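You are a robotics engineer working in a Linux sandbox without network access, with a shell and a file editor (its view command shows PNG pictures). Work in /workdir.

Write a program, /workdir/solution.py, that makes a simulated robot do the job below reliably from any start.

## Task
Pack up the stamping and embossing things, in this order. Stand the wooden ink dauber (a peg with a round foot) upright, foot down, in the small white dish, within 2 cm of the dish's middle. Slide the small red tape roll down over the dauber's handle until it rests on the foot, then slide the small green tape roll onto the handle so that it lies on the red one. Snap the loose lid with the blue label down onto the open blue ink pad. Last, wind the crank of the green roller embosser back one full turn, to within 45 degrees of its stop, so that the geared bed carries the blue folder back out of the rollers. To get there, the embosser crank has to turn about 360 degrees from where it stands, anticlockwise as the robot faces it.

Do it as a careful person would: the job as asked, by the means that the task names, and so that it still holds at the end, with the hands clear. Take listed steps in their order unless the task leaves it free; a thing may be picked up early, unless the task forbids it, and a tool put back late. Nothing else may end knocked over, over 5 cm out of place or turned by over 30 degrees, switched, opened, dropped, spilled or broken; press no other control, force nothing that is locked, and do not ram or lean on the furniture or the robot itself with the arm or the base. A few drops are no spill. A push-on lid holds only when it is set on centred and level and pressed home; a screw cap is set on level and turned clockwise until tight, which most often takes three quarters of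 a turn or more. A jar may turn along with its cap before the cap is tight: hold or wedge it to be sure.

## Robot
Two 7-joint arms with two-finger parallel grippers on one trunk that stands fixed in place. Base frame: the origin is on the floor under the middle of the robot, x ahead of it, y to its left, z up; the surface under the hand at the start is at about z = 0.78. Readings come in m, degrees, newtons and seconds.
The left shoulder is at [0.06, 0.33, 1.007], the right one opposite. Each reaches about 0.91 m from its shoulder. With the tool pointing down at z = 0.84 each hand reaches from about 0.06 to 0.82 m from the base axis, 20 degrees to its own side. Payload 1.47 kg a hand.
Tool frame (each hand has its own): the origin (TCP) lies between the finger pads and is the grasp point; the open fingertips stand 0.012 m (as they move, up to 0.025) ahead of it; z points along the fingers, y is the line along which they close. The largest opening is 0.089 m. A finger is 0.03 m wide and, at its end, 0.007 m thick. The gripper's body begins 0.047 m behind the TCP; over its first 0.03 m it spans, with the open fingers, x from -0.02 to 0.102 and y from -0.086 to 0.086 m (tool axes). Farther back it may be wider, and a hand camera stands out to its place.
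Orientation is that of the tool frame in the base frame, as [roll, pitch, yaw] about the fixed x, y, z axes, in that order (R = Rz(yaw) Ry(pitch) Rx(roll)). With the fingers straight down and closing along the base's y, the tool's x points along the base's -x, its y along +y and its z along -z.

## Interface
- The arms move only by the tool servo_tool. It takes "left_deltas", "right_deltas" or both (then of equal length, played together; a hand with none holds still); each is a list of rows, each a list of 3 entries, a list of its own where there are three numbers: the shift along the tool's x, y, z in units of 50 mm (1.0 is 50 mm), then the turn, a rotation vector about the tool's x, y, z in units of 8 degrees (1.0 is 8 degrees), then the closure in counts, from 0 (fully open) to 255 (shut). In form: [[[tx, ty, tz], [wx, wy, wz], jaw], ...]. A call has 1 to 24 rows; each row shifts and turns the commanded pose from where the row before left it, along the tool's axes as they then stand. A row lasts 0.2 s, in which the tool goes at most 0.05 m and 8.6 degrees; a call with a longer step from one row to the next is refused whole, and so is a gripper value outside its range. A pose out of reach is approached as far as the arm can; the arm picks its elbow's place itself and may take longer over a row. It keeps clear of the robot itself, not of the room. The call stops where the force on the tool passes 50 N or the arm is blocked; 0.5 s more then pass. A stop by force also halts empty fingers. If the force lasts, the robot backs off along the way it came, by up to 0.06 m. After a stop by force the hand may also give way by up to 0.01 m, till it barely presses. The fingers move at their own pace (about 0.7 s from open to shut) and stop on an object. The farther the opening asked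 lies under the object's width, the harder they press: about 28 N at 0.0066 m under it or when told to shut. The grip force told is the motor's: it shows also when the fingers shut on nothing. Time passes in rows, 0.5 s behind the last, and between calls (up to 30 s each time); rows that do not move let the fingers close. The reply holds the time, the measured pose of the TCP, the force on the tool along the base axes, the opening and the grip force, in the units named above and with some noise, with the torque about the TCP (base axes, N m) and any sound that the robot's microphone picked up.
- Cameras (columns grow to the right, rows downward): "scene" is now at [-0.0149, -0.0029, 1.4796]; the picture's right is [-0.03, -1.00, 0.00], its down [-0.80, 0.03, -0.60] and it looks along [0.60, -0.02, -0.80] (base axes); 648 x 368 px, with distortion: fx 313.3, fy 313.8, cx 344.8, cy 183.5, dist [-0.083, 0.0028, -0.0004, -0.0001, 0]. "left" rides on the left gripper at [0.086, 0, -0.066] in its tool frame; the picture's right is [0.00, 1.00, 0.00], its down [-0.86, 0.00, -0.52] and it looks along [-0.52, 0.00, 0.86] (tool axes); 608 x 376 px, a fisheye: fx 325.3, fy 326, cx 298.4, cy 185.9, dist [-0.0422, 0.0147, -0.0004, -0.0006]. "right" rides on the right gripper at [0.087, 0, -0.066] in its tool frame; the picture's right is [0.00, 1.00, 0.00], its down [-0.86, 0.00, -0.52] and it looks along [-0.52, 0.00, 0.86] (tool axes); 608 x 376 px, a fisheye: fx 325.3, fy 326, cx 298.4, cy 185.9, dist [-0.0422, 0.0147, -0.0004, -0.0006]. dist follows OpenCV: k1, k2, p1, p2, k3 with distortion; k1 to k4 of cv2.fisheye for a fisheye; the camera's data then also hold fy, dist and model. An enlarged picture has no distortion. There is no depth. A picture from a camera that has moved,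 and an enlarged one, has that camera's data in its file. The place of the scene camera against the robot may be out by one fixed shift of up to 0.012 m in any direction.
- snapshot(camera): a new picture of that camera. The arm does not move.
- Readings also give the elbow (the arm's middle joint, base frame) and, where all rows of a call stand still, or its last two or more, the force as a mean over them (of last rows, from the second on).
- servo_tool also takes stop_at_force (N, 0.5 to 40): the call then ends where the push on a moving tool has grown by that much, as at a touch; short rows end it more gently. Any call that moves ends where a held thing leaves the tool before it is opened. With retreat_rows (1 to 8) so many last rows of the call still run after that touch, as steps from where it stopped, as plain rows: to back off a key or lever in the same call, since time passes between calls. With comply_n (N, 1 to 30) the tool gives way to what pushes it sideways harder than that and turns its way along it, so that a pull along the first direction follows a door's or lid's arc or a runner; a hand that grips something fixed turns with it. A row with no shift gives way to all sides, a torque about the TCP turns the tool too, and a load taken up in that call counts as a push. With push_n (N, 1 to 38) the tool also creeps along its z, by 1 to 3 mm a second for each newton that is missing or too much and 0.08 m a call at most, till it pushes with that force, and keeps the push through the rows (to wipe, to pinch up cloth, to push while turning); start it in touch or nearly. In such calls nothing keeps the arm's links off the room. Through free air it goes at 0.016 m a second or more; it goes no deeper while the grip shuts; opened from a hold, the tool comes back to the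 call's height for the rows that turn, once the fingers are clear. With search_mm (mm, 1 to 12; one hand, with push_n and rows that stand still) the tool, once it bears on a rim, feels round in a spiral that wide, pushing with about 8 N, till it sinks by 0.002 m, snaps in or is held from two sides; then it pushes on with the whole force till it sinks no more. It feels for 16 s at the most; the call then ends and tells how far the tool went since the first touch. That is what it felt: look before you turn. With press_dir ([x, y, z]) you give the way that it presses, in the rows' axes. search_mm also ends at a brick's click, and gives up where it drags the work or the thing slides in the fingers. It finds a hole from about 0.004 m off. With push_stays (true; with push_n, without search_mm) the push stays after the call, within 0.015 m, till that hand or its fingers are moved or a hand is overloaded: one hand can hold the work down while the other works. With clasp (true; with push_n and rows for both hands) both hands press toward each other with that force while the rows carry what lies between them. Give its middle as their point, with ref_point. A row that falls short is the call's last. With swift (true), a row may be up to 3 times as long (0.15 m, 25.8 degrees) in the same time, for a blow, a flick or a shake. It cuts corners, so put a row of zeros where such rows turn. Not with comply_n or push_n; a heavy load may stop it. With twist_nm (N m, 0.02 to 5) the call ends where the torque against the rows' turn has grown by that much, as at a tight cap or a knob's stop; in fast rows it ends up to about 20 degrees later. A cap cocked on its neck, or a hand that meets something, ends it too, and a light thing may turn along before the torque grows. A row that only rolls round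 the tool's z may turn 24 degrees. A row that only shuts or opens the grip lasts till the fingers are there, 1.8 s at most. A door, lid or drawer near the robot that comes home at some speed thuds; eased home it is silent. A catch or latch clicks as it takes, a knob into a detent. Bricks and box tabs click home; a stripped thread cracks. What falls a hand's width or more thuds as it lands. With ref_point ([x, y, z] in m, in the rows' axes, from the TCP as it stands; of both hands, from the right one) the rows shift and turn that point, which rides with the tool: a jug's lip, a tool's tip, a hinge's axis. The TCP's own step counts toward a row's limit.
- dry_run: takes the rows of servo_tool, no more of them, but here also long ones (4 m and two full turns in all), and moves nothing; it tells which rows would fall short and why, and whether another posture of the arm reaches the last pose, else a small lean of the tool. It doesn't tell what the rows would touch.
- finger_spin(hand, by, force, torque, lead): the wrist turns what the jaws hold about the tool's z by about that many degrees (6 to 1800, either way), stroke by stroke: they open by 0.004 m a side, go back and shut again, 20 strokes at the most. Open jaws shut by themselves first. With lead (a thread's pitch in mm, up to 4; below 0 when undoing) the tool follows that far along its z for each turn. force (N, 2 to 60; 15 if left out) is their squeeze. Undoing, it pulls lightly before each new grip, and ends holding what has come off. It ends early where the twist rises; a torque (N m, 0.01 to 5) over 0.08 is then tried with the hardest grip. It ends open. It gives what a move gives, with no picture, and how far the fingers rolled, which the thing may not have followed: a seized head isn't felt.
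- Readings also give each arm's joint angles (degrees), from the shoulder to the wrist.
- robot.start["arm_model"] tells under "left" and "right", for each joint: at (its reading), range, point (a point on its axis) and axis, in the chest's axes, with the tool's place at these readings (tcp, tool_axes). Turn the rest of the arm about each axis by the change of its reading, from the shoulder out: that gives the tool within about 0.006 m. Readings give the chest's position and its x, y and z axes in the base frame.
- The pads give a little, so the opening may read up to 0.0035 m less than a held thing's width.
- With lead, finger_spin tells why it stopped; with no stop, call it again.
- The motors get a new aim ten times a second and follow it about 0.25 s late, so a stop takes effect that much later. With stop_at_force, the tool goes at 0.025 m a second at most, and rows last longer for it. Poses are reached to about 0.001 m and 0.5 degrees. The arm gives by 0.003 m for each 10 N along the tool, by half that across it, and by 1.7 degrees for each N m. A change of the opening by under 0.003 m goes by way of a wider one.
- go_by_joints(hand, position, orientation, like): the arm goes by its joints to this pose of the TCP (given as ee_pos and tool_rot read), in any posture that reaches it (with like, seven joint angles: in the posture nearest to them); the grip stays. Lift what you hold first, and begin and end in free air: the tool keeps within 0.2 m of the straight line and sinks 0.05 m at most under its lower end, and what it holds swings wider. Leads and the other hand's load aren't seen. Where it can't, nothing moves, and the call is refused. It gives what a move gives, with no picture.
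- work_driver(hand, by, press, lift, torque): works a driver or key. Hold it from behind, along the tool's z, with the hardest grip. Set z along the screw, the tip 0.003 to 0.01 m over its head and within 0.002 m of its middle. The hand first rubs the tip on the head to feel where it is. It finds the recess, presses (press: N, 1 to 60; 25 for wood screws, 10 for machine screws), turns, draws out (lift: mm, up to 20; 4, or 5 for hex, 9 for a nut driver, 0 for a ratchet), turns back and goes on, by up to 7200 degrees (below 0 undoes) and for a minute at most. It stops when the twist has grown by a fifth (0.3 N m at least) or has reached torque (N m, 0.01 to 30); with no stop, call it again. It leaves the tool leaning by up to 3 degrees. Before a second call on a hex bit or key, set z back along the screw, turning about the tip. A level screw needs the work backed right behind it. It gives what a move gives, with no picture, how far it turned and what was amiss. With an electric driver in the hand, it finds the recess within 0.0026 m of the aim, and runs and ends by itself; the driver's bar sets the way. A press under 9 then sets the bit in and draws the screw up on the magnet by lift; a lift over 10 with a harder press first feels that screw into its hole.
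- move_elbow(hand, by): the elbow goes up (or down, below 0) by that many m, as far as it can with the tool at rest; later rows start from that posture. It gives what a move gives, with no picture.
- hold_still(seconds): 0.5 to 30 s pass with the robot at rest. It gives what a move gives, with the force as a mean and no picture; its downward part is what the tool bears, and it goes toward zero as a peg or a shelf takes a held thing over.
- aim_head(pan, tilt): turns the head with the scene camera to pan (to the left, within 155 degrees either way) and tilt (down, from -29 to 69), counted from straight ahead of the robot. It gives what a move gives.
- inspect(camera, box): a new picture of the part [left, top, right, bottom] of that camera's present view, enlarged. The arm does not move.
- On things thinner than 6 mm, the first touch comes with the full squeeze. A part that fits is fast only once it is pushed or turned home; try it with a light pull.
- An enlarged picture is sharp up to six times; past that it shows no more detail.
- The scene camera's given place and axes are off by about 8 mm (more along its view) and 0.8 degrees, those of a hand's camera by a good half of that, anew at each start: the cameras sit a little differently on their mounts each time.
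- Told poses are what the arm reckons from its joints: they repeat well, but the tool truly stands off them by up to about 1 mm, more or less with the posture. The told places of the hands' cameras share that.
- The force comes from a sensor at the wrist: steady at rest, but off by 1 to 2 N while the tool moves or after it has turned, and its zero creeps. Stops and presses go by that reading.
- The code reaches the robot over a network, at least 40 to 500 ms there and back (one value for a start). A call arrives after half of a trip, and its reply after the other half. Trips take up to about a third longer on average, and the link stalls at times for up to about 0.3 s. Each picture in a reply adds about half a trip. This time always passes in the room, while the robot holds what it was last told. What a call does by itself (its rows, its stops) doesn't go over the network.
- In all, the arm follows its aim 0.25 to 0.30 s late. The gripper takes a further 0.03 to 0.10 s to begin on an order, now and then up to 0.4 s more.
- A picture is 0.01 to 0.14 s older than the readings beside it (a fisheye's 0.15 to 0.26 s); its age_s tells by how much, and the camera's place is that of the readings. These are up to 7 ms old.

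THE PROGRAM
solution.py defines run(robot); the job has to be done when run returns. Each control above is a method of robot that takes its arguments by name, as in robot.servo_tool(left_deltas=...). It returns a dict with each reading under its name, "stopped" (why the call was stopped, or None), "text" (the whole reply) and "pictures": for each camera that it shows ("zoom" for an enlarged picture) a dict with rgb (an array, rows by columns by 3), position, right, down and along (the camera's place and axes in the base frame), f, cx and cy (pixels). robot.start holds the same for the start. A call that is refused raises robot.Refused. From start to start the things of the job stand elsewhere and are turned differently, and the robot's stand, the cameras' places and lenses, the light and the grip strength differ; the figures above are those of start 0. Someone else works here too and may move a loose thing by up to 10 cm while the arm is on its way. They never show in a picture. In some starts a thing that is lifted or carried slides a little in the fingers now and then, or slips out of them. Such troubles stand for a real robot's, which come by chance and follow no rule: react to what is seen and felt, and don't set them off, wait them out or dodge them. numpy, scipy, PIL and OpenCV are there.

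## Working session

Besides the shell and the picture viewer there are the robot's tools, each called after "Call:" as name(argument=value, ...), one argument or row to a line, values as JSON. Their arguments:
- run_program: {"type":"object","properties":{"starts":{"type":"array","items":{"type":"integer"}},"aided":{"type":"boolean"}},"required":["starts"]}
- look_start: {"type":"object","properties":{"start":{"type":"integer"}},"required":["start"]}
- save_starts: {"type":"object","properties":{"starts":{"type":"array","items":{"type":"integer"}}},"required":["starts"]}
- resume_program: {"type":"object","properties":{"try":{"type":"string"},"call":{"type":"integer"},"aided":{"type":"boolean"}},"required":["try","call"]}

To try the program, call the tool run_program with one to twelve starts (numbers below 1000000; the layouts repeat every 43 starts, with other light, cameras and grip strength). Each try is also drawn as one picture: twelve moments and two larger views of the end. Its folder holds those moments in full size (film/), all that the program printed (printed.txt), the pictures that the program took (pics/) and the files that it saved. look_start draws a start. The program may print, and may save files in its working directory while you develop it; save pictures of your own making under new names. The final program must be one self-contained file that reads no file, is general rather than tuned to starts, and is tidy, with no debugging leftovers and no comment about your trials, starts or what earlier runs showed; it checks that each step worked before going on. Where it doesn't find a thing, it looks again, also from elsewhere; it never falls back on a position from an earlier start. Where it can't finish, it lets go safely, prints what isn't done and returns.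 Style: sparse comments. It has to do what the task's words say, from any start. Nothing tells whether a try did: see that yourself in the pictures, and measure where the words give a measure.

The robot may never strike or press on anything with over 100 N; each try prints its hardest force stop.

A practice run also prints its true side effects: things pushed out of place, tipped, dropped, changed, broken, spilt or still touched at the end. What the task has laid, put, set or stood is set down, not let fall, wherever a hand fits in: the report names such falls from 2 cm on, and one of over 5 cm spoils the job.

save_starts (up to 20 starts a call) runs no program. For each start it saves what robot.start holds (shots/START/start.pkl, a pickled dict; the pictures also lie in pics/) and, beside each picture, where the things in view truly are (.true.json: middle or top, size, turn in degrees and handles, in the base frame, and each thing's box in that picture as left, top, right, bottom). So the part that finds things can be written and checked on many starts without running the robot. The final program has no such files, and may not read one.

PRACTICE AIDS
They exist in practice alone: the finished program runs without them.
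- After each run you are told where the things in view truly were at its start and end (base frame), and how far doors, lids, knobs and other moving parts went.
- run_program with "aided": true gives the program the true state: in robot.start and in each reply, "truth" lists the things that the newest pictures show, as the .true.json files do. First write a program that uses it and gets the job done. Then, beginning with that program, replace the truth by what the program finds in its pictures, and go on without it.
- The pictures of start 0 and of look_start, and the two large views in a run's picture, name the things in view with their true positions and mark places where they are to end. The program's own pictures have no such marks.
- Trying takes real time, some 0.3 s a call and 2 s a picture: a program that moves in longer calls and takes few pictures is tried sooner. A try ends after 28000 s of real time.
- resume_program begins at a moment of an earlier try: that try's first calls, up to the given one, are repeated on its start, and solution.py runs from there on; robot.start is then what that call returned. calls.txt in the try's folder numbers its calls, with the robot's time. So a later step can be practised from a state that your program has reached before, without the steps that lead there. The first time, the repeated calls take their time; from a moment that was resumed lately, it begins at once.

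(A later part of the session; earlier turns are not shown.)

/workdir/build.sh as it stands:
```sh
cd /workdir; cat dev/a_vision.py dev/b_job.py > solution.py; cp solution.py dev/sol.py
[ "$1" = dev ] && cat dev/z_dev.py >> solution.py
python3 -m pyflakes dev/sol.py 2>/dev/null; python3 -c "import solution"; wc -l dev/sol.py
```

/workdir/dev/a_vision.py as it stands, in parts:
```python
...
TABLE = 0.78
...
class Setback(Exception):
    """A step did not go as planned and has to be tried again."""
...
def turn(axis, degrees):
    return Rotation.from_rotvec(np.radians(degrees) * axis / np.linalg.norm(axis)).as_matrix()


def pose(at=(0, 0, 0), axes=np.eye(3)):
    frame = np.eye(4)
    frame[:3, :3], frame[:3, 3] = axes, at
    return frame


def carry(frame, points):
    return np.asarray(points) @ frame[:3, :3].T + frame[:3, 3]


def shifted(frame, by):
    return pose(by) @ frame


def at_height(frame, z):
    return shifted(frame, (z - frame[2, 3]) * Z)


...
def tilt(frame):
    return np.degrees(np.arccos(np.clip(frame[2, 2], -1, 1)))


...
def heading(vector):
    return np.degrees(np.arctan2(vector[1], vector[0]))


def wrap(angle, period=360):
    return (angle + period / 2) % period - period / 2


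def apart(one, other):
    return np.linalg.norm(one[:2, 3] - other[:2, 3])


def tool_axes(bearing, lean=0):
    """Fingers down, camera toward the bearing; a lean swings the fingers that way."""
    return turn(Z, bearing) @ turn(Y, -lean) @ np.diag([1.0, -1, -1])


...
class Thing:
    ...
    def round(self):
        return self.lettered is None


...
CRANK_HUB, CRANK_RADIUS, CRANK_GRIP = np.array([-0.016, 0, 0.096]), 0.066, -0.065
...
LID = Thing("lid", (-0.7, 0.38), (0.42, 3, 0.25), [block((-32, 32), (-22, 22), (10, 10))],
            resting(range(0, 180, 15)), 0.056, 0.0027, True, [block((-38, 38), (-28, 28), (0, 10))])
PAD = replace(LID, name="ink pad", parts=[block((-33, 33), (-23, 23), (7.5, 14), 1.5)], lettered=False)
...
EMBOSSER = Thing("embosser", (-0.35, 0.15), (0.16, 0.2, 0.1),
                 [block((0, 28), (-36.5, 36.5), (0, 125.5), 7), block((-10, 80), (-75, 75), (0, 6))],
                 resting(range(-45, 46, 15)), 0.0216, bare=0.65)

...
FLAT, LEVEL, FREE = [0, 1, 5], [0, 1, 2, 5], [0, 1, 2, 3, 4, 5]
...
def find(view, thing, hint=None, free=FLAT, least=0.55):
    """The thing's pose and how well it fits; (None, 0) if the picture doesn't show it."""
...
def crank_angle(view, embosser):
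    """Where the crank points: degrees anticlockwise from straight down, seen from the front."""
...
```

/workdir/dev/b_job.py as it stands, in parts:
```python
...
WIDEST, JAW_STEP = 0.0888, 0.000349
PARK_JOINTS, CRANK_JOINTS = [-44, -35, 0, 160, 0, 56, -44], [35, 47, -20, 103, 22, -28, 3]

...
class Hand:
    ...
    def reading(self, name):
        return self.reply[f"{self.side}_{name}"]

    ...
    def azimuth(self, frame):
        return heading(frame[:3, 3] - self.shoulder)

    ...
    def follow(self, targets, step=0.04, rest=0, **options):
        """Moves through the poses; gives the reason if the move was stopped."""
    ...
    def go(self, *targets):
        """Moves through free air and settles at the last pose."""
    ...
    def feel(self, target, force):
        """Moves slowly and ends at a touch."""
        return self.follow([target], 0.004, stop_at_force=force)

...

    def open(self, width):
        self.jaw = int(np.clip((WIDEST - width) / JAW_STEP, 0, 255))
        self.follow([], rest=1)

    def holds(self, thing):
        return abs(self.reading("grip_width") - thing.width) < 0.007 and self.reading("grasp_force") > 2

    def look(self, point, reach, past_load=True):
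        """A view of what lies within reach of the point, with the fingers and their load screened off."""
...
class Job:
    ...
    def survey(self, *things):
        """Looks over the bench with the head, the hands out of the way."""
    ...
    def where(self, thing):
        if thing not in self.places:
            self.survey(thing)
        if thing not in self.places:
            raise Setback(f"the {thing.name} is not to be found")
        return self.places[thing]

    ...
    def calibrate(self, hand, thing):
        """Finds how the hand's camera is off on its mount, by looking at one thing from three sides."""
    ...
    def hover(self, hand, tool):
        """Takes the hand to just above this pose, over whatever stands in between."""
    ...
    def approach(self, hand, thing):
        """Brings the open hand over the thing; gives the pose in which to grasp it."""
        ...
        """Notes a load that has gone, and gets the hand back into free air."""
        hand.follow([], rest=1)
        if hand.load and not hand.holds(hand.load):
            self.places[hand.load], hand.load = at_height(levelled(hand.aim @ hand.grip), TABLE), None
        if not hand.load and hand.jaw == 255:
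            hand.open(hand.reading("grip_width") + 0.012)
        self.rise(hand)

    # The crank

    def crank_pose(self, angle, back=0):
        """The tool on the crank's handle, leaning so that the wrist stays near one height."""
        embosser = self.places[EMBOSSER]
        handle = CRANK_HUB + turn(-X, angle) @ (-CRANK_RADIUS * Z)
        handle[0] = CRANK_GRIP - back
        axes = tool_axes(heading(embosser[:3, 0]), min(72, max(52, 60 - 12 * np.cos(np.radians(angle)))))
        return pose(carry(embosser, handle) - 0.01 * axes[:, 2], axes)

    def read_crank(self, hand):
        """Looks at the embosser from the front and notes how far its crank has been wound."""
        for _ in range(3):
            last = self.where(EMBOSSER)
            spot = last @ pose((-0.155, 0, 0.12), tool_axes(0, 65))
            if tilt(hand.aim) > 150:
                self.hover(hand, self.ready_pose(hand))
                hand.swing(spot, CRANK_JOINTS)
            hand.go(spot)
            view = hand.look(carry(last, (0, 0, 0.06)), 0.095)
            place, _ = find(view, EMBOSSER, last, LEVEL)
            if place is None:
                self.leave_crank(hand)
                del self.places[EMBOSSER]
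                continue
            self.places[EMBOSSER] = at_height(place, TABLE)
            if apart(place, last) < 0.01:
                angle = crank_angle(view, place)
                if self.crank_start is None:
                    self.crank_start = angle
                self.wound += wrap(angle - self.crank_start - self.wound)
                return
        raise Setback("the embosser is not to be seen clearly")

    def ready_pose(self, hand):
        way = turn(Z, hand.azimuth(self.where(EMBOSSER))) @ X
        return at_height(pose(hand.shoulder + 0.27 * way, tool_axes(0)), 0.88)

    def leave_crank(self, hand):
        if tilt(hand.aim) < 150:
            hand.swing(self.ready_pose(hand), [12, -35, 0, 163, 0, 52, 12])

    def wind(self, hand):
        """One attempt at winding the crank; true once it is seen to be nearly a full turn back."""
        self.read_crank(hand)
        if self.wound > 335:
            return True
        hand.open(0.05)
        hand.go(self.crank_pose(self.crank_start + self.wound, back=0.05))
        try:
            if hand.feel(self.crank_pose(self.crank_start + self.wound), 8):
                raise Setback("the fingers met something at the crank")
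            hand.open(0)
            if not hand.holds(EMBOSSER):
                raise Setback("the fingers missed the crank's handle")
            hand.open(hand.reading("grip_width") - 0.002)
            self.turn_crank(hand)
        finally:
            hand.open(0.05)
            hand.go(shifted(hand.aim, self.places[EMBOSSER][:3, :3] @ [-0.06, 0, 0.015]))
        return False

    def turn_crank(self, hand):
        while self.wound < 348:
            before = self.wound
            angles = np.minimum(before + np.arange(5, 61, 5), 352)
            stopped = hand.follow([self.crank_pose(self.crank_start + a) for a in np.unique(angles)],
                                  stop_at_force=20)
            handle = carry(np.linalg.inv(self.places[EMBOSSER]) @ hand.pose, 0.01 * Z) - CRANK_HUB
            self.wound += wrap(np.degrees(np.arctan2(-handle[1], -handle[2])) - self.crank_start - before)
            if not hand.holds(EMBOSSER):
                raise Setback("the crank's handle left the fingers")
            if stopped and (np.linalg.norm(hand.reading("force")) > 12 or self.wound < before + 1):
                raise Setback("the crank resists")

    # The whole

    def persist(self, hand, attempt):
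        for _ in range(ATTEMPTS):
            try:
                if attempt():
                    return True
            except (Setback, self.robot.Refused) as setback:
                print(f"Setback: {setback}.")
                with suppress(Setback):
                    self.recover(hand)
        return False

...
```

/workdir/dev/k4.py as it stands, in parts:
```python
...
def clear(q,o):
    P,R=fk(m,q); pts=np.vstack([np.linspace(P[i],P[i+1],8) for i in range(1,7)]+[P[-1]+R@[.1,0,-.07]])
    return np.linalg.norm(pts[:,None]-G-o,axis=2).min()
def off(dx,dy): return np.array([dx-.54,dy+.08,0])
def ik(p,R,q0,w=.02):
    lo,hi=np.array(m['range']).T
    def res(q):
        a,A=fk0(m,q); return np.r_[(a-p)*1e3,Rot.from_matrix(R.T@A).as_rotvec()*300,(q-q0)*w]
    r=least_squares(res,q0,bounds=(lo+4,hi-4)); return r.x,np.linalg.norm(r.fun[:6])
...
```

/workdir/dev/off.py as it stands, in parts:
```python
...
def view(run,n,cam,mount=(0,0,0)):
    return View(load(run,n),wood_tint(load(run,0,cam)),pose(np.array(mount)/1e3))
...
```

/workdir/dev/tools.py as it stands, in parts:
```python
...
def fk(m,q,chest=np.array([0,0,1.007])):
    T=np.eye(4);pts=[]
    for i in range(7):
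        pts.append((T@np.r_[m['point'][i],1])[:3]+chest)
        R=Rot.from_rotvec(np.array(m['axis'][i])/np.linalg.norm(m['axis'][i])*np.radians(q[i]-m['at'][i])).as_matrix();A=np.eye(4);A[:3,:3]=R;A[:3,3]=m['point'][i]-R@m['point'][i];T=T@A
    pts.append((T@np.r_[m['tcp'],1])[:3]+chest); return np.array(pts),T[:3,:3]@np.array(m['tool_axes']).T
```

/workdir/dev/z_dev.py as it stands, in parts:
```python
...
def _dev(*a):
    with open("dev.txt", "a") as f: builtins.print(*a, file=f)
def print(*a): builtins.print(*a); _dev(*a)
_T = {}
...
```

```bash
cd /workdir; cat dev/z_dev.py; cat dev/k4.py; cat dev/k5.py; cat dev/off.py
```

```text
# ---- dev hooks
import traceback, builtins
def _dev(*a):
    with open("dev.txt", "a") as f: builtins.print(*a, file=f)
def print(*a): builtins.print(*a); _dev(*a)
_T = {}
_NAMES = {"dauber": "ink dauber", "dauber's knob": "ink dauber", "red roll": "washi tape roll", "green roll": "washi tape roll",
          "dish": "sorting dish", "lid": "ink pad lid", "ink pad": "ink pad"}
def _err(thing, place):
    c = [t for t in _T.get("truth", []) if t["name"] == _NAMES.get(thing.name)]
    if not c or place is None: return ""
    t = min(c, key=lambda t: np.linalg.norm(np.array(t["centre"][:2]) - place[:2, 3]))
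    mid = carry(place, (0, 0, thing.body[:, 2].max() / 2))
    return f"err {np.round((mid - t['centre']) * 1e3, 1)} true tilt {t.get('tilt')} yaw {t.get('yaw')}"
def _show(tag, thing, r, view, a):
    p, m = r
    import pickle
    _T.setdefault("log", []).append(dict(n=_T["n"], tag=tag, thing=thing.name, args=a, result=r, screens=view.screens, told=view.told, camera=view.camera, cam=_T.get("cam"), truth=_T.get("truth")))
    pickle.dump(_T["log"], open("fits.pkl", "wb"))
    _dev(f"  [{_T.get('n')}] {tag} {thing.name} {m:.2f}", "" if p is None else f"{np.round(p[:3, 3] * 1e3, 1)} tilt {tilt(p):.1f} h {heading(p[:3, 0]):.1f}", _err(thing, p))
_find, _refine = find, refine
def find(view, thing, *a, **k):
    if _T.get("in"): return _find(view, thing, *a, **k)
    _T["in"] = True; r = _find(view, thing, *a, **k); _T["in"] = False
    if r[0] is not None or view.screens: _show("find", thing, r, view, a)
    return r
def refine(view, thing, *a, **k):
    r = _refine(view, thing, *a, **k)
    if not _T.get("in"): _show("held", thing, r, view, a)
    return r
class _Spy:
    def __init__(s, r): s.r, s.start, s.Refused = r, r.start, r.Refused; _T["n"] = 0
    def __getattr__(s, name):
        def call(**k):
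            _T["n"] += 1
            r = getattr(s.r, name)(**k)
            if name == "inspect": _T["truth"], _T["cam"] = r.get("truth", []), k["camera"]
            h = "left" if "left_deltas" in k or k.get("hand") == "left" else "right"
            extra = [l.split(': ')[-1][:45] for l in r["text"].split("\n") if any(w in l for w in ("heard", "stopped", "reach", "leant", "short"))]
            if name == "go_by_joints" or extra or k.get("stop_at_force") == 20:
                _dev(f"  [{_T['n']}] {name} {h} {r.get(h + '_ee_pos')} F {r.get(h + '_force')} w {r.get(h + '_grip_width')} {r.get(h + '_grasp_force')} J {np.round(r.get(h + '_joint angles', [])).astype(int)}", extra)
            return r
        return call
_cal = Job.calibrate
def _calibrate(self, hand, thing):
    _cal(self, hand, thing); _dev("  mount", np.round(hand.mount[:3, 3] * 1e3, 1))
Job.calibrate = _calibrate
_rc = Job.read_crank
def _read(self, hand):
    _rc(self, hand); _dev("  crank", self.crank_start, self.wound)
Job.read_crank = _read
_run = run
def run(robot):
    np.set_printoptions(suppress=True)
    try: _run(_Spy(robot))
    except Exception: print(traceback.format_exc()[-1200:])
import sys,pickle,json; sys.path.insert(0,'/workdir/dev')
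from sol import tool_axes
from tools import *
st=pickle.load(open(f'/workdir/shots/0/start.pkl','rb')); m=st['arm_model']['left']
C=np.array([[.470,.150,1.162],[.671,.189,1.197],[.670,.096,1.298],[.469,.057,1.263]])
G=np.array([C[0]+a*(C[1]-C[0])+b*(C[3]-C[0]) for a in np.linspace(0,1,12) for b in np.linspace(0,1,8)])
def clear(q,o):
    P,R=fk(m,q); pts=np.vstack([np.linspace(P[i],P[i+1],8) for i in range(1,7)]+[P[-1]+R@[.1,0,-.07]])
    return np.linalg.norm(pts[:,None]-G-o,axis=2).min()
def off(dx,dy): return np.array([dx-.54,dy+.08,0])
def ik(p,R,q0,w=.02):
    lo,hi=np.array(m['range']).T
    def res(q):
        a,A=fk0(m,q); return np.r_[(a-p)*1e3,Rot.from_matrix(R.T@A).as_rotvec()*300,(q-q0)*w]
    r=least_squares(res,q0,bounds=(lo+4,hi-4)); return r.x,np.linalg.norm(r.fun[:6])
if __name__=='__main__':
  print(np.round(np.array(m['point']),3),m['tcp'])
  print('contacts',clear(np.array([0,24,48,106,-22,59,21.]),off(.54,-.08)),clear(np.array([31,41,-12,114,28,-32,-5.]),off(.49,-.03)),clear(np.array([32,39,-11,119,28,-35,-5.]),off(.49,-.03)))
  for like in([35,47,-20,103,22,-28,3],[-10,50,35,105,60,-35,-80],[-20,60,55,105,-60,35,30],[-20,60,55,105,90,-45,-120],[-30,70,70,105,-90,45,30]):
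    print(like)
    for dx,dy in((.49,-.03),(.54,.07),(.59,-.03),(.59,-.13)):
      o=off(dx,dy); q,e=ik(np.array([.757,.13,.9])+o,tool_axes(0,65),np.array(like,float)); P,_=fk(m,q); cr=[]; q1=q
      for a in range(0,360,30):
        R=tool_axes(0,min(72,max(52,60-12*np.cos(np.radians(a))))); c=np.array([.847,.13-.066*np.sin(np.radians(a)),.876-.066*np.cos(np.radians(a))])+o-.01*R[:,2]
        q,e=ik(c,R,q); cr.append((clear(q,o),e,fk(m,q)[0][5][2],abs(q[5])))
      cr=np.array(cr); print('  ',dx,dy,np.round(q1),'elbow',np.round(P[3],2),'clear %.3f %.3f err %.1f wrist z %.3f J6 %d'%(clear(q1,o),cr[:,0].min(),cr[:,1].max(),cr[:,2].min(),cr[:,3].min()))
from k4 import *
LIKE=np.array([-40,70,72,100,-143,48,95.])
for r0,z0,READY in((.27,.88,[12,-35,0,163,0,52,12]),(.27,.88,[-50,35,70,150,-40,60,30]),(.30,.88,[-70,50,85,150,-50,70,20]),(.3,.9,[-70,70,90,150,-70,90,20])):
  print(READY)
  for dx,dy in((.49,-.03),(.49,-.08),(.54,.07),(.59,-.03),(.59,-.13)):
    o=off(dx,dy); view=np.array([.757,.13,.9])+o; q1,e=ik(view,tool_axes(0,65),LIKE)
    az=np.arctan2(view[1]-.33,view[0]+.155-.06); r=np.array([.06+r0*np.cos(az),.33+r0*np.sin(az),z0])
    q0,e0=ik(r,tool_axes(0,0),np.array(READY,float))
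    Q=[q0+(q1-q0)*t for t in np.linspace(0,1,21)]; F=[fk(m,q) for q in Q]; T=np.array([f[0][-1] for f in F])
    line=np.linspace(T[0],T[-1],50); dev=np.linalg.norm(T[:,None]-line,axis=2).min(1).max()
    print('  ',dx,dy,np.round(q0),np.round(q1),'e %.1f clear %.3f'%(e+e0,min(clear(q,o) for q in Q)),'z',np.round([T[:,2].min(),T[:,2].max()],2),'dev %.2f'%dev,'mid',np.round(T[10]-o,2))
for lo,yaw in((52,0),(56,0),(60,0),(56,-8)):
  for dx,dy in((.59,-.13),(.49,-.03),(.59,.07)):
    o=off(dx,dy); q=LIKE; cr=[]
    for a in range(0,360,30):
        R=tool_axes(yaw,(lo+70)/2-(70-lo)/2*np.cos(np.radians(a))); c=np.array([.847,.13-.066*np.sin(np.radians(a)),.876-.066*np.cos(np.radians(a))])+o-.01*R[:,2]
        q,e=ik(c,R,q); P=fk(m,q)[0]; cr.append((clear(q,o),e,P[5][2],P[6][2],q[3]))
    cr=np.array(cr); print(lo,yaw,dx,dy,'clear %.3f err %.1f wrist z %.3f %.3f J4 %d'%(cr[:,0].min(),cr[:,1].max(),cr[:,2].min(),cr[:,3].min(),cr[:,4].min()))
import sys,json,glob,os; sys.path.insert(0,'/workdir/dev')
from sol import *
from PIL import Image
np.set_printoptions(precision=1,suppress=True,linewidth=160)
def load(run,n,kind='zoom'):
    f=glob.glob(f'/workdir/runs/{run}*/pics/{int(n):03d}_{kind}.png')[0]
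    p=json.load(open(f[:-4]+'.json')); p['rgb']=np.array(Image.open(f).convert('RGB')); return p
def view(run,n,cam,mount=(0,0,0)):
    return View(load(run,n),wood_tint(load(run,0,cam)),pose(np.array(mount)/1e3))
def panel(run,n,v,thing,P=None):
    rgb=load(run,n)['rgb'][...,::-1].copy(); lk=cv2.cvtColor((v.likeness(thing)*255).astype(np.uint8),cv2.COLOR_GRAY2BGR)
    if P is not None:
        for u in outline(v,thing,P)[1]:
            for im in(rgb,lk): cv2.circle(im,tuple(map(int,np.round(u))),1,(0,0,255),-1)
    cv2.putText(rgb,f'{run}/{n}',(5,18),0,.6,(0,255,255),2)
    return np.vstack([cv2.resize(rgb,(608,608)),cv2.resize(lk,(608,608))])
def save(ims,w=1800):
    m=np.hstack(ims); s=min(1,w/m.shape[1]); cv2.imwrite('/workdir/pics/m.png',cv2.resize(m,None,fx=s,fy=s,interpolation=cv2.INTER_AREA))
def fingers(v,run,cam,w):
    cam0=pose([.0865,0,-.066],np.array([[0,1,0],[-.855,0,-.5185],[-.5185,0,.855]]).T)
    tool=v.told@np.linalg.inv(cam0); half,tip=w/2,fingertips(w)
    for side in (-1, 1):
        v.screen(carry(tool, [(x, side * (half + y), tip + z) for x in (-0.016, 0.016) for y, z in ((-0.001, 0.001), (0.009, 0.001), (-0.001, -0.045), (0.028, -0.045))]))
import pickle
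THINGS={t.name:t for t in(DAUBER,KNOB,RED,GREEN,DISH,LID,PAD,EMBOSSER)}
def fits(run):
    d=glob.glob(f'/workdir/runs/{run}*')[0]; L=pickle.load(open(d+'/fits.pkl','rb'))
    files=sorted(glob.glob(d+'/pics/*_zoom.json')); ns=sorted({e['n'] for e in L})
    calls=[int(l.split()[0]) for l in open(d+'/calls.txt') if 'inspect' in l]
    for e in L: e['file']=int(os.path.basename(files[calls.index(e['n'])])[:3]) if e['n'] in calls else None; e['run']=run
    return L
def fview(e):
    v=view(e['run'],e['file'],e['cam']); v.camera=e['camera']; v.screens=e['screens']; return v
def show(run,ns,refit=False):
    o=[]
    for e in fits(run):
        if e['n'] in ns:
            v=fview(e); th=THINGS[e['thing']]; P=e['result'][0]
            if P is None and e['args']: P=e['args'][0]
            im=panel(run,e['file'],v,th,P)
            for s in v.screens: cv2.polylines(im,[np.round(s*608/v.size).astype(np.int32)],True,(0,255,0),1)
            o.append(im)
    save(o)
if __name__=='__main__': show(sys.argv[1],list(map(int,sys.argv[2:])))
```

```bash
cd /workdir; ls runs; ls runs/013_start1; cat runs/013_start1/dev.txt | cut -c1-220; cat dev/tools.py
```

```text
002_start1
005_start0
006_start0
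007_start0
008_start0
009_start0
010_start0
011_start0
012_start0
013_start1
013_start32
calls.txt
dev.txt
film
film.png
fits.pkl
pics
printed.txt
solution.py
  [2] go_by_joints right [0.2592, -0.5203, 0.9001] F [-0.3, 1.6, 1.0] w 0.089 0.1 J [-42 -35  -1 160  -1  56 -43] []
  [5] go_by_joints left [0.2594, 0.5203, 0.8997] F [0.0, 1.4, -1.0] w 0.089 0.0 J [-42 -35  -1 160  -1  56 -43] []
  [8] find dauber 0.86 [ 543.9 -176.2  798. ] tilt 96.0 h 164.8 err [ 28.4  -5.7 -21.8] true tilt 0 yaw -90.0
  [8] find dish 0.96 [598. -30. 780.] tilt 0.0 h 10.0 
  [8] find red roll 0.91 [426.4 -69.3 780. ] tilt 0.0 h 29.6 err [ 6.4  0.7 -0.1] true tilt 0 yaw -90.0
  [8] find green roll 0.85 [ 426.5 -228.9  780. ] tilt 0.0 h 68.2 err [ 6.5  1.1 -0.1] true tilt 0 yaw -90.0
  [8] find lid 0.96 [475.7 229.2 780. ] tilt 0.0 h 90.3 err [ 5.7 -0.8  0. ] true tilt 0 yaw -90.0
  [8] find ink pad 1.00 [476.   99.7 780. ] tilt 0.0 h 90.4 err [ 6.  -0.3  0. ] true tilt 0 yaw -90.0
  [10] find dauber 1.01 [ 558.8 -175.   780. ] tilt 0.0 h -12.6 err [8.8 5.  0. ] true tilt 0 yaw -90.0
  [10] find dish 0.92 [599.2 -25.7 780. ] tilt 0.0 h 11.0 
  [10] find red roll 0.89 [427.7 -64.9 780. ] tilt 0.0 h 1.3 err [ 7.7  5.1 -0.1] true tilt 0 yaw -90.0
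  [10] find green roll 0.93 [ 427.3 -224.2  780. ] tilt 0.0 h 63.4 err [ 7.3  5.8 -0.1] true tilt 0 yaw -90.0
  [10] find lid 0.95 [478.  234.2 780. ] tilt 0.0 h 90.2 err [8.  4.2 0. ] true tilt 0 yaw -90.0
  [10] find ink pad 1.00 [477.9 104.5 780. ] tilt 0.0 h 90.1 err [7.9 4.5 0. ] true tilt 0 yaw -90.0
  [12] find dauber 0.98 [ 563.4 -176.   780. ] tilt 0.0 h -14.8 err [13.4  4.   0. ] true tilt 0 yaw -90.0
  [12] find dish 1.05 [603.6 -26.1 780. ] tilt 0.0 h 0.5 
  [12] find lid 0.98 [481.9 234.2 780. ] tilt 0.0 h 89.9 err [11.9  4.2  0. ] true tilt 0 yaw -90.0
  [12] find ink pad 1.00 [481.5 104.1 780. ] tilt 0.0 h 90.4 err [11.5  4.1  0. ] true tilt 0 yaw -90.0
  [12] find embosser 1.20 [976.7 185.4 780. ] tilt 0.0 h 0.1 
  [15] find red roll 0.97 [425.3 -69.3 779.8] tilt 0.3 h 57.7 err [ 5.4  0.7 -0.4] true tilt 0 yaw -90.0
  [17] find red roll 1.00 [420.5 -65.7 779.8] tilt 0.3 h 68.1 err [ 0.5  4.2 -0.4] true tilt 0 yaw -90.0
  [19] find red roll 0.99 [425.1 -68.5 779.7] tilt 0.3 h 51.4 err [ 5.1  1.4 -0.4] true tilt 0 yaw -90.0
  [21] find red roll 0.99 [424.9 -73.8 779.7] tilt 0.3 h 42.2 err [ 4.9 -3.9 -0.4] true tilt 0 yaw -90.0
  mount [-0.7  4.7  2.5]
  [24] find dauber 0.95 [ 551.1 -181.1  780.4] tilt 0.2 h 35.5 err [ 1.1 -1.1  0.4] true tilt 0 yaw -90.0
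  [28] find dauber 0.96 [ 552.3 -181.3  780.4] tilt 0.2 h 118.0 err [ 2.4 -1.2  0.4] true tilt 0 yaw -90.0
  [31] held dauber 0.92 [571.3 -44.1 820.4] tilt 0.6 h 31.6 err [ 0.7 -2.1 -1.6] true tilt 0 yaw -77.0
  [32] find dish 0.92 [590.  -32.1 780. ] tilt 0.0 h -16.6 err [-0.  -2.1 -0.2] true tilt 0 yaw -90.0
  [34] servo_tool right [0.5927, -0.0304, 0.8507] F [0.1, 0.2, 0.8] w 0.0227 19.6 J [  2  39  35  90 -25  59  15] ['the force on the tool changed by as much as w']
  [39] find dauber 0.94 [590.5 -31.9 783.5] tilt 0.2 h 123.2 err [ 0.6 -1.9 -0.5] true tilt 0 yaw -77.0
  [40] find dish 0.93 [590.2 -31.8 780. ] tilt 0.0 h -2.2 err [ 0.2 -1.8 -0.2] true tilt 0 yaw -90.0
  [43] find red roll 0.98 [420.8 -71.1 780.1] tilt 0.4 h 64.3 err [ 0.8 -1.2 -0.1] true tilt 0 yaw -90.0
  [47] find red roll 0.97 [421.4 -70.6 780.1] tilt 0.4 h 82.6 err [ 1.4 -0.7 -0.1] true tilt 0 yaw -90.0
  [50] held red roll 0.96 [559.7 -49.2 870.5] tilt 0.7 h 27.4 err [ 0.7 -1.3 -0.6] true tilt 1 yaw -96.0
  [51] find dauber's knob 0.78 [590.8 -31.8 784. ] tilt 0.0 h 75.2 err [ 0.8 -1.8  0. ] true tilt 0 yaw -77.0
  [53] servo_tool right [0.5904, -0.032, 0.8242] F [-0.4, 0.3, 0.7] w 0.0477 19.8 J [  3  41  34  90 -26  58  16] ['the force on the tool changed by as much as w']
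  [58] find red roll 0.80 [590.9 -32.4 798.9] tilt 0.7 h 23.2 err [ 1.  -1.5  0.7] true tilt 1 yaw -96.0
  [61] find green roll 0.00  
  [62] find green roll 0.00  
Setback: the green roll is not where it was.
  [69] find green roll 0.88 [ 415.1 -306.3  780. ] tilt 0.0 h 73.0 err [ 6.1  1.7 -0.1] true tilt 0 yaw -93.0
  [71] find green roll 0.98 [ 408.7 -308.8  780.1] tilt 0.2 h 81.2 err [-0.3 -0.9 -0. ] true tilt 0 yaw -93.0
  [75] find green roll 0.97 [ 409.3 -308.7  780.1] tilt 0.2 h 41.9 err [ 0.2 -0.7 -0. ] true tilt 0 yaw -93.0
  [78] held green roll 0.97 [560.  -50.1 868.8] tilt 0.2 h 26.9 err [ 1.  -2.  -1.3] true tilt 0 yaw -66.0
  [79] find dauber's knob 1.08 [590.6 -32.4 784. ] tilt 0.0 h 30.5 err [ 0.6 -1.4  0. ] true tilt 0 yaw -77.0
  [81] servo_tool right [0.591, -0.0317, 0.846] F [0.2, 0.2, 1.0] w 0.0477 19.8 J [  1  40  37  89 -27  60  16] ['the force on the tool changed by as much as w']
  [86] find green roll 0.91 [591.2 -32.1 819.1] tilt 1.4 h 29.2 err [ 1.4 -1.   0.9] true tilt 1 yaw -66.0
  [91] find lid 0.99 [473.6 227.7 777.6] tilt 0.5 h 89.8 err [ 3.6 -2.2 -2.4] true tilt 0 yaw -90.0
  [93] find lid 0.72 [469.1 232.8 777.3] tilt 0.5 h 90.1 err [-0.9  2.9 -2.7] true tilt 0 yaw -90.0
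  [95] find lid 1.00 [473.1 232.2 777.4] tilt 0.5 h 90.1 err [ 3.1  2.2 -2.6] true tilt 0 yaw -90.0
  [97] find lid 0.99 [474.1 228.5 777.4] tilt 0.5 h 89.8 err [ 4.1 -1.5 -2.6] true tilt 0 yaw -90.0
  mount [ 3.5  2.9 -1.3]
  [100] find lid 1.00 [470.4 229.3 780. ] tilt 0.5 h 89.8 err [ 0.4 -0.7  0. ] true tilt 0 yaw -90.0
  [104] find lid 0.99 [470.2 229.4 780. ] tilt 0.5 h 89.8 err [ 0.2 -0.6  0. ] true tilt 0 yaw -90.0
  [107] held lid 0.99 [475.8 135.  820.6] tilt 0.7 h -89.7 err [-0.2 -1.  -0.4] true tilt 1 yaw -90.0
  [108] find ink pad 1.00 [469.8  99.3 780. ] tilt 0.0 h 89.8 err [-0.2 -0.7  0. ] true tilt 0 yaw -90.0
  [110] servo_tool left [0.4702, 0.0987, 0.8125] F [0.1, -0.4, 0.4] w 0.056 19.7 J [  6  15  24 127 -10  40 -53] ['snap', 'the force on the tool changed by as much as w']
  [111] servo_tool left [0.4705, 0.0986, 0.8121] F [0.1, 0.2, 0.6] w 0.056 19.8 J [  6  15  24 128 -10  39 -53] ['the force on the tool changed by as much as w']
  [116] find lid 0.99 [470.8  98.7 788.2] tilt 0.5 h -90.4 err [-0.2 -1.3  0.2] true tilt 0 yaw -90.0
  [118] go_by_joints left [0.8218, 0.185, 0.8998] F [-2.0, 4.3, 0.1] w 0.0826 0.1 J [ 32  51 -23  94  20 -25   5] []
  [121] find embosser 0.92 [961.2 179.4 780.8] tilt 0.0 h 0.3 
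  [123] find embosser 0.75 [960.8 179.6 781.4] tilt 0.0 h 0.1 
  crank -0.5 0.0
  [129] servo_tool left [0.888, 0.1692, 0.8169] F [1.6, -1.1, 0.4] w 0.0218 1.9 J [ 26  70 -23  61  18   1  10] ['the held thing left the tool; the commanded p']
Setback: the crank's handle left the fingers.
  [135] find embosser 0.74 [961.1 179.5 781.3] tilt 0.0 h -0.0 
  crank -0.5 7.5
  [141] servo_tool left [0.8878, 0.1206, 0.8553] F [-0.8, 0.5, -1.2] w 0.0218 2.8 J [ 33  71 -32  59  18   4  18] []
  [142] servo_tool left [0.8864, 0.1162, 0.9144] F [-1.1, -0.9, 1.2] w 0.0218 3.3 J [ 37  68 -37  66  19  -6  20] ['the held thing left the tool; the commanded p']
  [143] servo_tool left [0.8858, 0.1168, 0.9148] F [-0.3, -1.4, 1.1] w 0.0218 1.9 J [ 37  68 -36  66  19 -10  20] ['the held thing left the tool; the commanded p']
Setback: the crank's handle left the fingers.
  [149] find embosser 0.73 [960.8 179.2 781.5] tilt 0.0 h 0.2 
  crank -0.5 110.5
  [155] servo_tool left [0.8875, 0.1172, 0.9056] F [-2.0, -0.9, 1.5] w 0.0218 2.7 J [ 37  69 -37  65  20  -6  19] ['the held thing left the tool; the commanded p']
  [156] servo_tool left [0.887, 0.1202, 0.913] F [0.5, 0.0, 0.8] w 0.0218 2.1 J [ 38  68 -38  66  21  -8  20] ['the held thing left the tool; the commanded p']
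  [157] servo_tool left [0.8858, 0.1347, 0.932] F [0.2, 0.0, 0.3] w 0.0218 2.8 J [ 36  66 -36  69  20 -14  18] ['the held thing left the tool; the commanded p']
  [158] servo_tool left [0.8866, 0.1475, 0.9405] F [1.0, 1.4, 1.2] w 0.0218 2.8 J [ 36  65 -36  70  19 -15  18] ['the held thing left the tool; the commanded p']
  [159] servo_tool left [0.8861, 0.2136, 0.9345] F [0.8, 0.0, -1.9] w 0.0218 3.1 J [ 25  59 -24  76   9 -21  16] []
  [160] servo_tool left [0.8867, 0.2445, 0.8783] F [-1.1, 2.2, 0.3] w 0.0218 2.9 J [ 16  59 -15  75   1 -12  14] []
  [161] servo_tool left [0.8867, 0.244, 0.8696] F [1.4, 1.4, -2.1] w 0.0218 2.3 J [ 16  60 -16  74   2 -10  14] ['the held thing left the tool; the commanded p']
  [162] servo_tool left [0.8881, 0.2404, 0.8536] F [0.9, 0.5, -1.8] w 0.0218 2.9 J [ 16  61 -14  71   1  -6  14] ['the held thing left the tool; the commanded p']
  [163] servo_tool left [0.8882, 0.1893, 0.8183] F [1.4, 0.9, -0.3] w 0.0218 2.5 J [ 22  68 -19  64   4  -1  19] []
  [167] find embosser 0.00  
  [168] go_by_joints left [0.3266, 0.2859, 0.8802] F [1.6, -3.0, -1.0] w 0.0506 0.0 J [ 10 -34  -1 163  -1  52  10] []
  [173] find embosser 1.21 [968.6 180.3 780. ] tilt 0.0 h -0.1 
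  [175] go_by_joints left [0.8137, 0.1801, 0.9002] F [-0.8, -0.1, -0.4] w 0.0506 0.1 J [ 34  50 -24  96  17 -26   9] []
  [178] find embosser 0.66 [960.8 179.2 781.6] tilt 0.0 h -0.0 
  crank -0.5 350.0
  [179] go_by_joints left [0.3265, 0.2853, 0.8803] F [1.7, -3.2, -0.9] w 0.0506 0.1 J [ 11 -35  -2 163  -1  52  11] []
All steps are done.
import sys,pickle,numpy as np,cv2
sys.path.insert(0,'/workdir/dev')
from lib0 import *
np.set_printoptions(precision=4,suppress=True,linewidth=150)
def ray(p,u):
    K=np.array([[p['f'],0,p['cx']],[0,p.get('fy',p['f']),p['cy']],[0,0,1.]]); u=np.array(u,float).reshape(-1,1,2)
    if p.get('model')=='fisheye': x=cv2.fisheye.undistortPoints(u,K,np.array(p['dist']))
    else: x=cv2.undistortPoints(u,K,np.array(p.get('dist',np.zeros(5))))
    d=np.c_[x[:,0],np.ones(len(x))]@np.array([p['right'],p['down'],p['along']]); return d/np.linalg.norm(d,axis=1,keepdims=True)
def tri(obs):
    A=np.zeros((3,3));b=np.zeros(3)
    for p,u in obs:
        d=ray(p,u)[0];M=np.eye(3)-np.outer(d,d);A+=M;b+=M@p['position']
    X=np.linalg.solve(A,b); return X,[np.round(project(p,X)[0]-u,1) for p,u in obs]
def fk(m,q,chest=np.array([0,0,1.007])):
    T=np.eye(4);pts=[]
    for i in range(7):
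        pts.append((T@np.r_[m['point'][i],1])[:3]+chest)
        R=Rot.from_rotvec(np.array(m['axis'][i])/np.linalg.norm(m['axis'][i])*np.radians(q[i]-m['at'][i])).as_matrix();A=np.eye(4);A[:3,:3]=R;A[:3,3]=m['point'][i]-R@m['point'][i];T=T@A
    pts.append((T@np.r_[m['tcp'],1])[:3]+chest); return np.array(pts),T[:3,:3]@np.array(m['tool_axes']).T
```

View /workdir/start0/pics/000_scene.png

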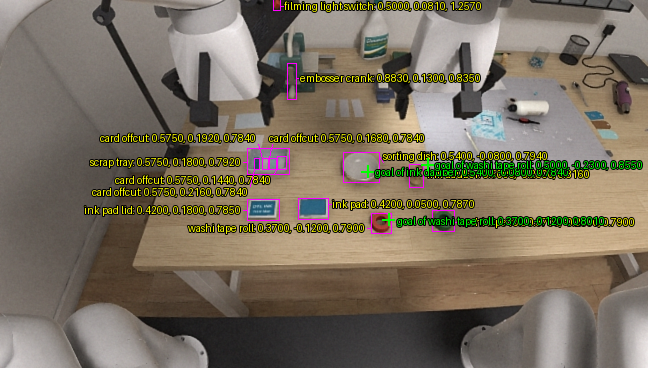

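```bash
cd /workdir/dev; cat > k6.py <<'E'
from k4 import *
LIKE=np.array([-40,70,72,100,-143,48,95.])
POLE=np.array([[.63,.49,z] for z in np.linspace(.78,1.4,30)])
def pts(q):
    P,R=fk(m,q); return np.vstack([np.linspace(P[i],P[i+1],8) for i in range(1,7)]+[P[-1]+R@[.1,0,-.07]])
def pole(q,o): return np.linalg.norm(pts(q)[:,None]-POLE-o,axis=2).min()
print(np.round(np.array(m['point']),3),m['tcp'],m['range'])
PARK=np.array([-44,-35,0,160,0,56,-44.])
for r0,z0,READY in((.30,.86,[-105,62,120,156,-52,75,54]),(.30,.86,[-60,40,80,150,-45,60,30]),(.33,.86,[-50,40,70,140,-45,60,30])):
  print(READY)
  for dx,dy in((.49,-.03),(.49,-.08),(.54,.07),(.59,-.03),(.59,-.13)):
    o=off(dx,dy); view=np.array([.757,.13,.9])+o
    az=np.arctan2(view[1]-.33,view[0]+.155-.06); r=np.array([.06+r0*np.cos(az),.33+r0*np.sin(az),z0])
    q0,e0=ik(r,tool_axes(0,0),np.array(READY,float),.1)
    q=q0; L=[]
    for t in np.linspace(0,1,21):
        q,e=ik(r+(view-r)*t,tool_axes(0,65*t),q); L.append((clear(q,o),pole(q,o),e,abs(q[5]),q[3]))
    L=np.array(L)
    print('  ',dx,dy,np.round(q0),np.round(fk(m,q0)[0][3],2),np.round(q),np.round(fk(m,q)[0][3],2),'clear %.3f pole %.3f e %.1f J6 %d J4 %d'%(L[:,0].min(),L[:,1].min(),L[:,2].max(),L[:,3].min(),L[:,4].max()))
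E
python3 k6.py
```

```text
[[ 0.06   0.33   0.   ]
 [ 0.06   0.33   0.   ]
 [-0.016  0.408  0.272]
 [ 0.024  0.381  0.291]
 [ 0.302  0.19   0.392]
 [ 0.302  0.19   0.392]
 [ 0.363  0.146  0.295]] [0.3634, 0.1461, 0.1448] [[-175.0, 175.0], [-116.0, 118.0], [-175.0, 175.0], [-3.0, 181.0], [-175.0, 175.0], [-95.0, 178.0], [-175.0, 175.0]]
[-105, 62, 120, 156, -52, 75, 54]
   0.49 -0.03 [-101.   58.  113.  155.  -56.   71.   54.] [0.06 0.57 1.18] [ -49.   58.   75.  118. -144.   53.  105.] [0.27 0.49 1.15] clear 0.130 pole 0.261 e 0.0 J6 45 J4 154
   0.49 -0.08 [-98.  57. 114. 155. -55.  70.  57.] [0.07 0.57 1.18] [ -39.   54.   70.  115. -140.   54.  110.] [0.28 0.45 1.16] clear 0.133 pole 0.254 e 0.0 J6 44 J4 154
   0.54 0.07 [-107.   61.  113.  154.  -58.   73.   49.] [0.04 0.58 1.17] [ -59.   73.   78.  110. -148.   44.   88.] [0.25 0.55 1.08] clear 0.127 pole 0.291 e 0.0 J6 44 J4 154
   0.59 -0.03 [-102.   59.  113.  155.  -56.   71.   53.] [0.06 0.58 1.18] [ -37.   68.   70.   93. -142.   45.   94.] [0.31 0.46 1.1 ] clear 0.139 pole 0.285 e 0.0 J6 44 J4 154
   0.59 -0.13 [-97.  56. 114. 155. -55.  69.  58.] [0.08 0.57 1.19] [ -20.   64.   62.   85. -136.   48.   99.] [0.33 0.38 1.11] clear 0.145 pole 0.270 e 0.0 J6 46 J4 154
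[-60, 40, 80, 150, -45, 60, 30]
   0.49 -0.03 [-103.   55.  115.  155.  -53.   68.   52.] [0.06 0.56 1.19] [ -47.   54.   72.  118. -143.   50.  109.] [0.26 0.48 1.16] clear 0.129 pole 0.266 e 0.0 J6 39 J4 155
   0.49 -0.08 [-100.   54.  115.  155.  -53.   67.   55.] [0.07 0.56 1.2 ] [ -37.   51.   68.  114. -139.   52.  112.] [0.28 0.44 1.18] clear 0.131 pole 0.258 e 0.0 J6 38 J4 155
   0.54 0.07 [-109.   57.  114.  155.  -55.   69.   46.] [0.03 0.57 1.19] [ -58.   68.   75.  109. -147.   42.   93.] [0.25 0.54 1.1 ] clear 0.126 pole 0.292 e 0.0 J6 39 J4 154
   0.59 -0.03 [-104.   55.  114.  155.  -54.   68.   51.] [0.05 0.56 1.19] [ -35.   65.   66.   93. -141.   43.   97.] [0.31 0.45 1.11] clear 0.137 pole 0.287 e 0.0 J6 40 J4 154
   0.59 -0.13 [-99.  53. 115. 155. -52.  67.  56.] [0.07 0.56 1.2 ] [ -18.   62.   59.   85. -134.   46.  101.] [0.33 0.37 1.12] clear 0.143 pole 0.270 e 0.0 J6 41 J4 155
[-50, 40, 70, 140, -45, 60, 30]
   0.49 -0.03 [-96.  51. 110. 150. -54.  66.  52.] [0.08 0.55 1.2 ] [ -47.   54.   72.  118. -143.   50.  109.] [0.26 0.48 1.17] clear 0.128 pole 0.266 e 0.0 J6 39 J4 149
   0.49 -0.08 [-94.  50. 110. 150. -53.  65.  55.] [0.1  0.55 1.21] [ -37.   51.   68.  114. -139.   52.  112.] [0.28 0.44 1.18] clear 0.131 pole 0.258 e 0.0 J6 39 J4 149
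   0.54 0.07 [-103.   53.  109.  149.  -55.   68.   46.] [0.06 0.56 1.2 ] [ -58.   67.   75.  109. -147.   41.   94.] [0.25 0.54 1.11] clear 0.122 pole 0.292 e 0.0 J6 38 J4 149
   0.59 -0.03 [-97.  52. 109. 150. -54.  66.  51.] [0.08 0.55 1.2 ] [ -35.   64.   66.   93. -141.   42.   97.] [0.31 0.45 1.11] clear 0.136 pole 0.287 e 0.0 J6 40 J4 149
   0.59 -0.13 [-92.  50. 110. 150. -53.  65.  56.] [0.1  0.54 1.21] [ -18.   62.   59.   85. -134.   46.  101.] [0.33 0.37 1.12] clear 0.143 pole 0.266 e 0.0 J6 42 J4 149
```

```bash
cd /workdir/dev; cat > k7.py <<'E'
from k6 import pts,pole
from k4 import *
print('-----')
for r0,z0,daz,r1,z1,l1 in((.30,.85,0,.5,.85,50),(.30,.85,15,.5,.85,50),(.30,.85,0,.5,.87,55),(.28,.85,0,.46,.86,50),(.30,.85,20,.52,.87,60),(.30,.85,0,.55,.87,62)):
  out=[]
  for dx,dy in((.49,-.03),(.49,-.08),(.54,.07),(.59,-.03),(.59,.07),(.59,-.13)):
    o=off(dx,dy); view=np.array([.757,.13,.9])+o
    az=np.arctan2(view[1]-.33,view[0]+.155-.06); a0=az+np.radians(daz); r=np.array([.06+r0*np.cos(a0),.33+r0*np.sin(a0),z0]); mid=np.array([.06+r1*np.cos(az),.33+r1*np.sin(az),z1])
    q,e0=ik(r,tool_axes(0,0),np.array([-105,65,120,156,-52,75,54.]),.1); L=[]
    for a,b,la,lb in((r,mid,0,l1),(mid,view,l1,65)):
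      for t in np.linspace(0,1,12):
        q,e=ik(a+(b-a)*t,tool_axes(0,la+(lb-la)*t),q); L.append((clear(q,o),pole(q,o),e,abs(q[5]),q[3],abs(q[0]),abs(q[4])))
    L=np.array(L); out.append('%.3f@%d'%(L[:,0].min(),L[:,0].argmin()))
  print((r0,z0,daz,r1,z1,l1),out,'e %.1f J6 %d J4 %d J1 %d J5 %d'%(L[:,2].max(),L[:,3].min(),L[:,4].max(),L[:,5].max(),L[:,6].max()))
E
python3 k7.py | sed -n '/-----/,$p'
```

```text
-----
(0.3, 0.85, 0, 0.5, 0.85, 50) ['0.160@23', '0.155@23', '0.173@19', '0.170@20', '0.176@20', '0.167@22'] e 0.0 J6 48 J4 155 J1 96 J5 139
(0.3, 0.85, 15, 0.5, 0.85, 50) ['0.166@22', '0.161@23', '0.177@19', '0.174@20', '0.180@20', '0.170@22'] e 0.0 J6 52 J4 155 J1 108 J5 142
(0.3, 0.85, 0, 0.5, 0.87, 55) ['0.160@23', '0.155@23', '0.172@19', '0.169@20', '0.174@11', '0.166@21'] e 0.0 J6 48 J4 155 J1 96 J5 139
(0.28, 0.85, 0, 0.46, 0.86, 50) ['0.160@20', '0.156@23', '0.171@19', '0.168@20', '0.175@20', '0.166@21'] e 0.0 J6 49 J4 159 J1 100 J5 139
(0.3, 0.85, 20, 0.52, 0.87, 60) ['0.169@23', '0.164@23', '0.184@20', '0.178@21', '0.176@11', '0.173@22'] e 0.0 J6 54 J4 156 J1 112 J5 143
(0.3, 0.85, 0, 0.55, 0.87, 62) ['0.161@23', '0.156@23', '0.176@4', '0.173@23', '0.180@10', '0.169@22'] e 0.0 J6 48 J4 155 J1 96 J5 144
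```

```bash
cd /workdir; python3 - <<'E'
import re
p='dev/b_job.py'; s=open(p).read()
a=s.index("    # The crank\n"); b=s.index("    # The whole\n")
new='''    # The crank

    def crank_pose(self, angle, back=0):
        """The tool on the crank's handle, leaning so that the wrist stays near one height."""
        embosser = self.places[EMBOSSER]
        handle = CRANK_HUB + turn(-X, angle) @ (-CRANK_RADIUS * Z)
        handle[0] = CRANK_GRIP - back
        axes = tool_axes(heading(embosser[:3, 0]), 63 - 7 * np.cos(np.radians(angle)))
        return pose(carry(embosser, handle) - 0.01 * axes[:, 2], axes)

    def crank_route(self, hand):
        """The way to the embosser, on which the hand leans early to keep the arm under the lamp."""
        way = turn(Z, hand.azimuth(self.places[EMBOSSER])) @ X
        return [at_height(pose(hand.shoulder + reach * way, tool_axes(0, lean)), 0.86)
                for reach, lean in ((0.3, 0), (0.5, 52))]

    def leave_crank(self, hand):
        if tilt(hand.aim) < 170:
            hand.go(*reversed(self.crank_route(hand)))

    def read_crank(self, hand):
        """Looks at the embosser from the front and notes how far its crank has been wound."""
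        for _ in range(3):
            last = self.where(EMBOSSER)
            path = [last @ pose((-0.155, 0, 0.12), tool_axes(0, 65))]
            if tilt(hand.aim) > 150:
                ready, halfway = self.crank_route(hand)
                self.hover(hand, ready)
                hand.go(ready)
                hand.lower_elbow(1.16)
                path.insert(0, halfway)
            hand.go(*path)
            view = hand.look(carry(last, (0, 0, 0.06)), 0.095)
            place, _ = find(view, EMBOSSER, last, LEVEL)
            if place is None:
                self.leave_crank(hand)
                del self.places[EMBOSSER]
                continue
            self.places[EMBOSSER] = at_height(place, TABLE)
            if apart(place, last) < 0.01:
                angle = crank_angle(view, place)
                if self.crank_start is None:
                    self.crank_start = angle
                self.wound += wrap(angle - self.crank_start - self.wound)
                return
        raise Setback("the embosser is not to be seen clearly")

    def wind(self, hand):
        """One attempt at winding the crank; true once it is seen to be nearly a full turn back."""
        self.read_crank(hand)
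        if self.wound > 335:
            return True
        hand.open(0.05)
        hand.go(self.crank_pose(self.crank_start + self.wound, back=0.05))
        try:
            if hand.feel(self.crank_pose(self.crank_start + self.wound), 8):
                raise Setback("the fingers met something at the crank")
            hand.open(0)
            if not hand.holds(EMBOSSER):
                raise Setback("the fingers missed the crank's handle")
            self.turn_crank(hand)
        finally:
            hand.open(0.05)
            hand.go(shifted(hand.aim, self.places[EMBOSSER][:3, :3] @ [-0.06, 0, 0.015]))
        return False

    def turn_crank(self, hand):
        while self.wound < 348:
            before = self.wound
            angles = np.minimum(before + np.arange(5, 61, 5), 352)
            stopped = hand.follow([self.crank_pose(self.crank_start + a) for a in np.unique(angles)],
                                  stop_at_force=20)
            handle = carry(np.linalg.inv(self.places[EMBOSSER]) @ hand.pose, 0.01 * Z) - CRANK_HUB
            self.wound += wrap(np.degrees(np.arctan2(-handle[1], -handle[2])) - self.crank_start - before)
            if not hand.holds(EMBOSSER):
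                raise Setback("the crank's handle left the fingers")
            if stopped and (np.linalg.norm(hand.reading("force")) > 12 or self.wound < before + 1):
                raise Setback("the crank resists")

'''
s=s[:a]+new+s[b:]
s=s.replace("PARK_JOINTS, CRANK_JOINTS = [-44, -35, 0, 160, 0, 56, -44], [35, 47, -20, 103, 22, -28, 3]","PARK_JOINTS = [-44, -35, 0, 160, 0, 56, -44]")
s=s.replace('''    def open(self, width):''','''    def lower_elbow(self, height):
        self.reply = self.robot.move_elbow(hand=self.side, by=height - self.reading("elbow")[2])

    def open(self, width):''')
open(p,'w').write(s)
p='dev/a_vision.py'; s=open(p).read(); s=s.replace("0.0216, bare=0.65)","0.0216, bare=0.5)"); open(p,'w').write(s)
p='dev/z_dev.py'; s=open(p).read()
s=s.replace('if name == "go_by_joints" or extra or k.get("stop_at_force") == 20:','if name in ("go_by_joints", "move_elbow") or extra or k.get("stop_at_force") == 20 or _T.get("all"):')
s=s.replace("J {np.round(r.get(h + '_joint angles', [])).astype(int)}\", extra)","J {np.round(r.get(h + '_joint angles', [])).astype(int)} E {np.round(r.get(h + '_elbow', []), 2)}\", extra)")
open(p,'w').write(s)
E
cat > dev/y_crank.py <<'E'

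def _work(self):
    c = self.closer
    self.survey(LID, PAD, EMBOSSER)
    self.calibrate(c, LID)
    self.approach(c, PAD)
    _T["all"] = True
    _dev(self.persist(c, lambda: self.wind(c)))
    self.leave_crank(c)
    return []
Job.work = _work
E
sh build.sh dev; cat dev/y_crank.py >> solution.py
```

```text
890 dev/sol.py
```

Call:
run_program(
  starts=[32],
  aided=true,
)

```text
start 32: the simulator could not run this start; take another
```

Call:
run_program(
  starts=[3],
  aided=true,
)

```text
start 3: the simulator could not run this start; take another
```

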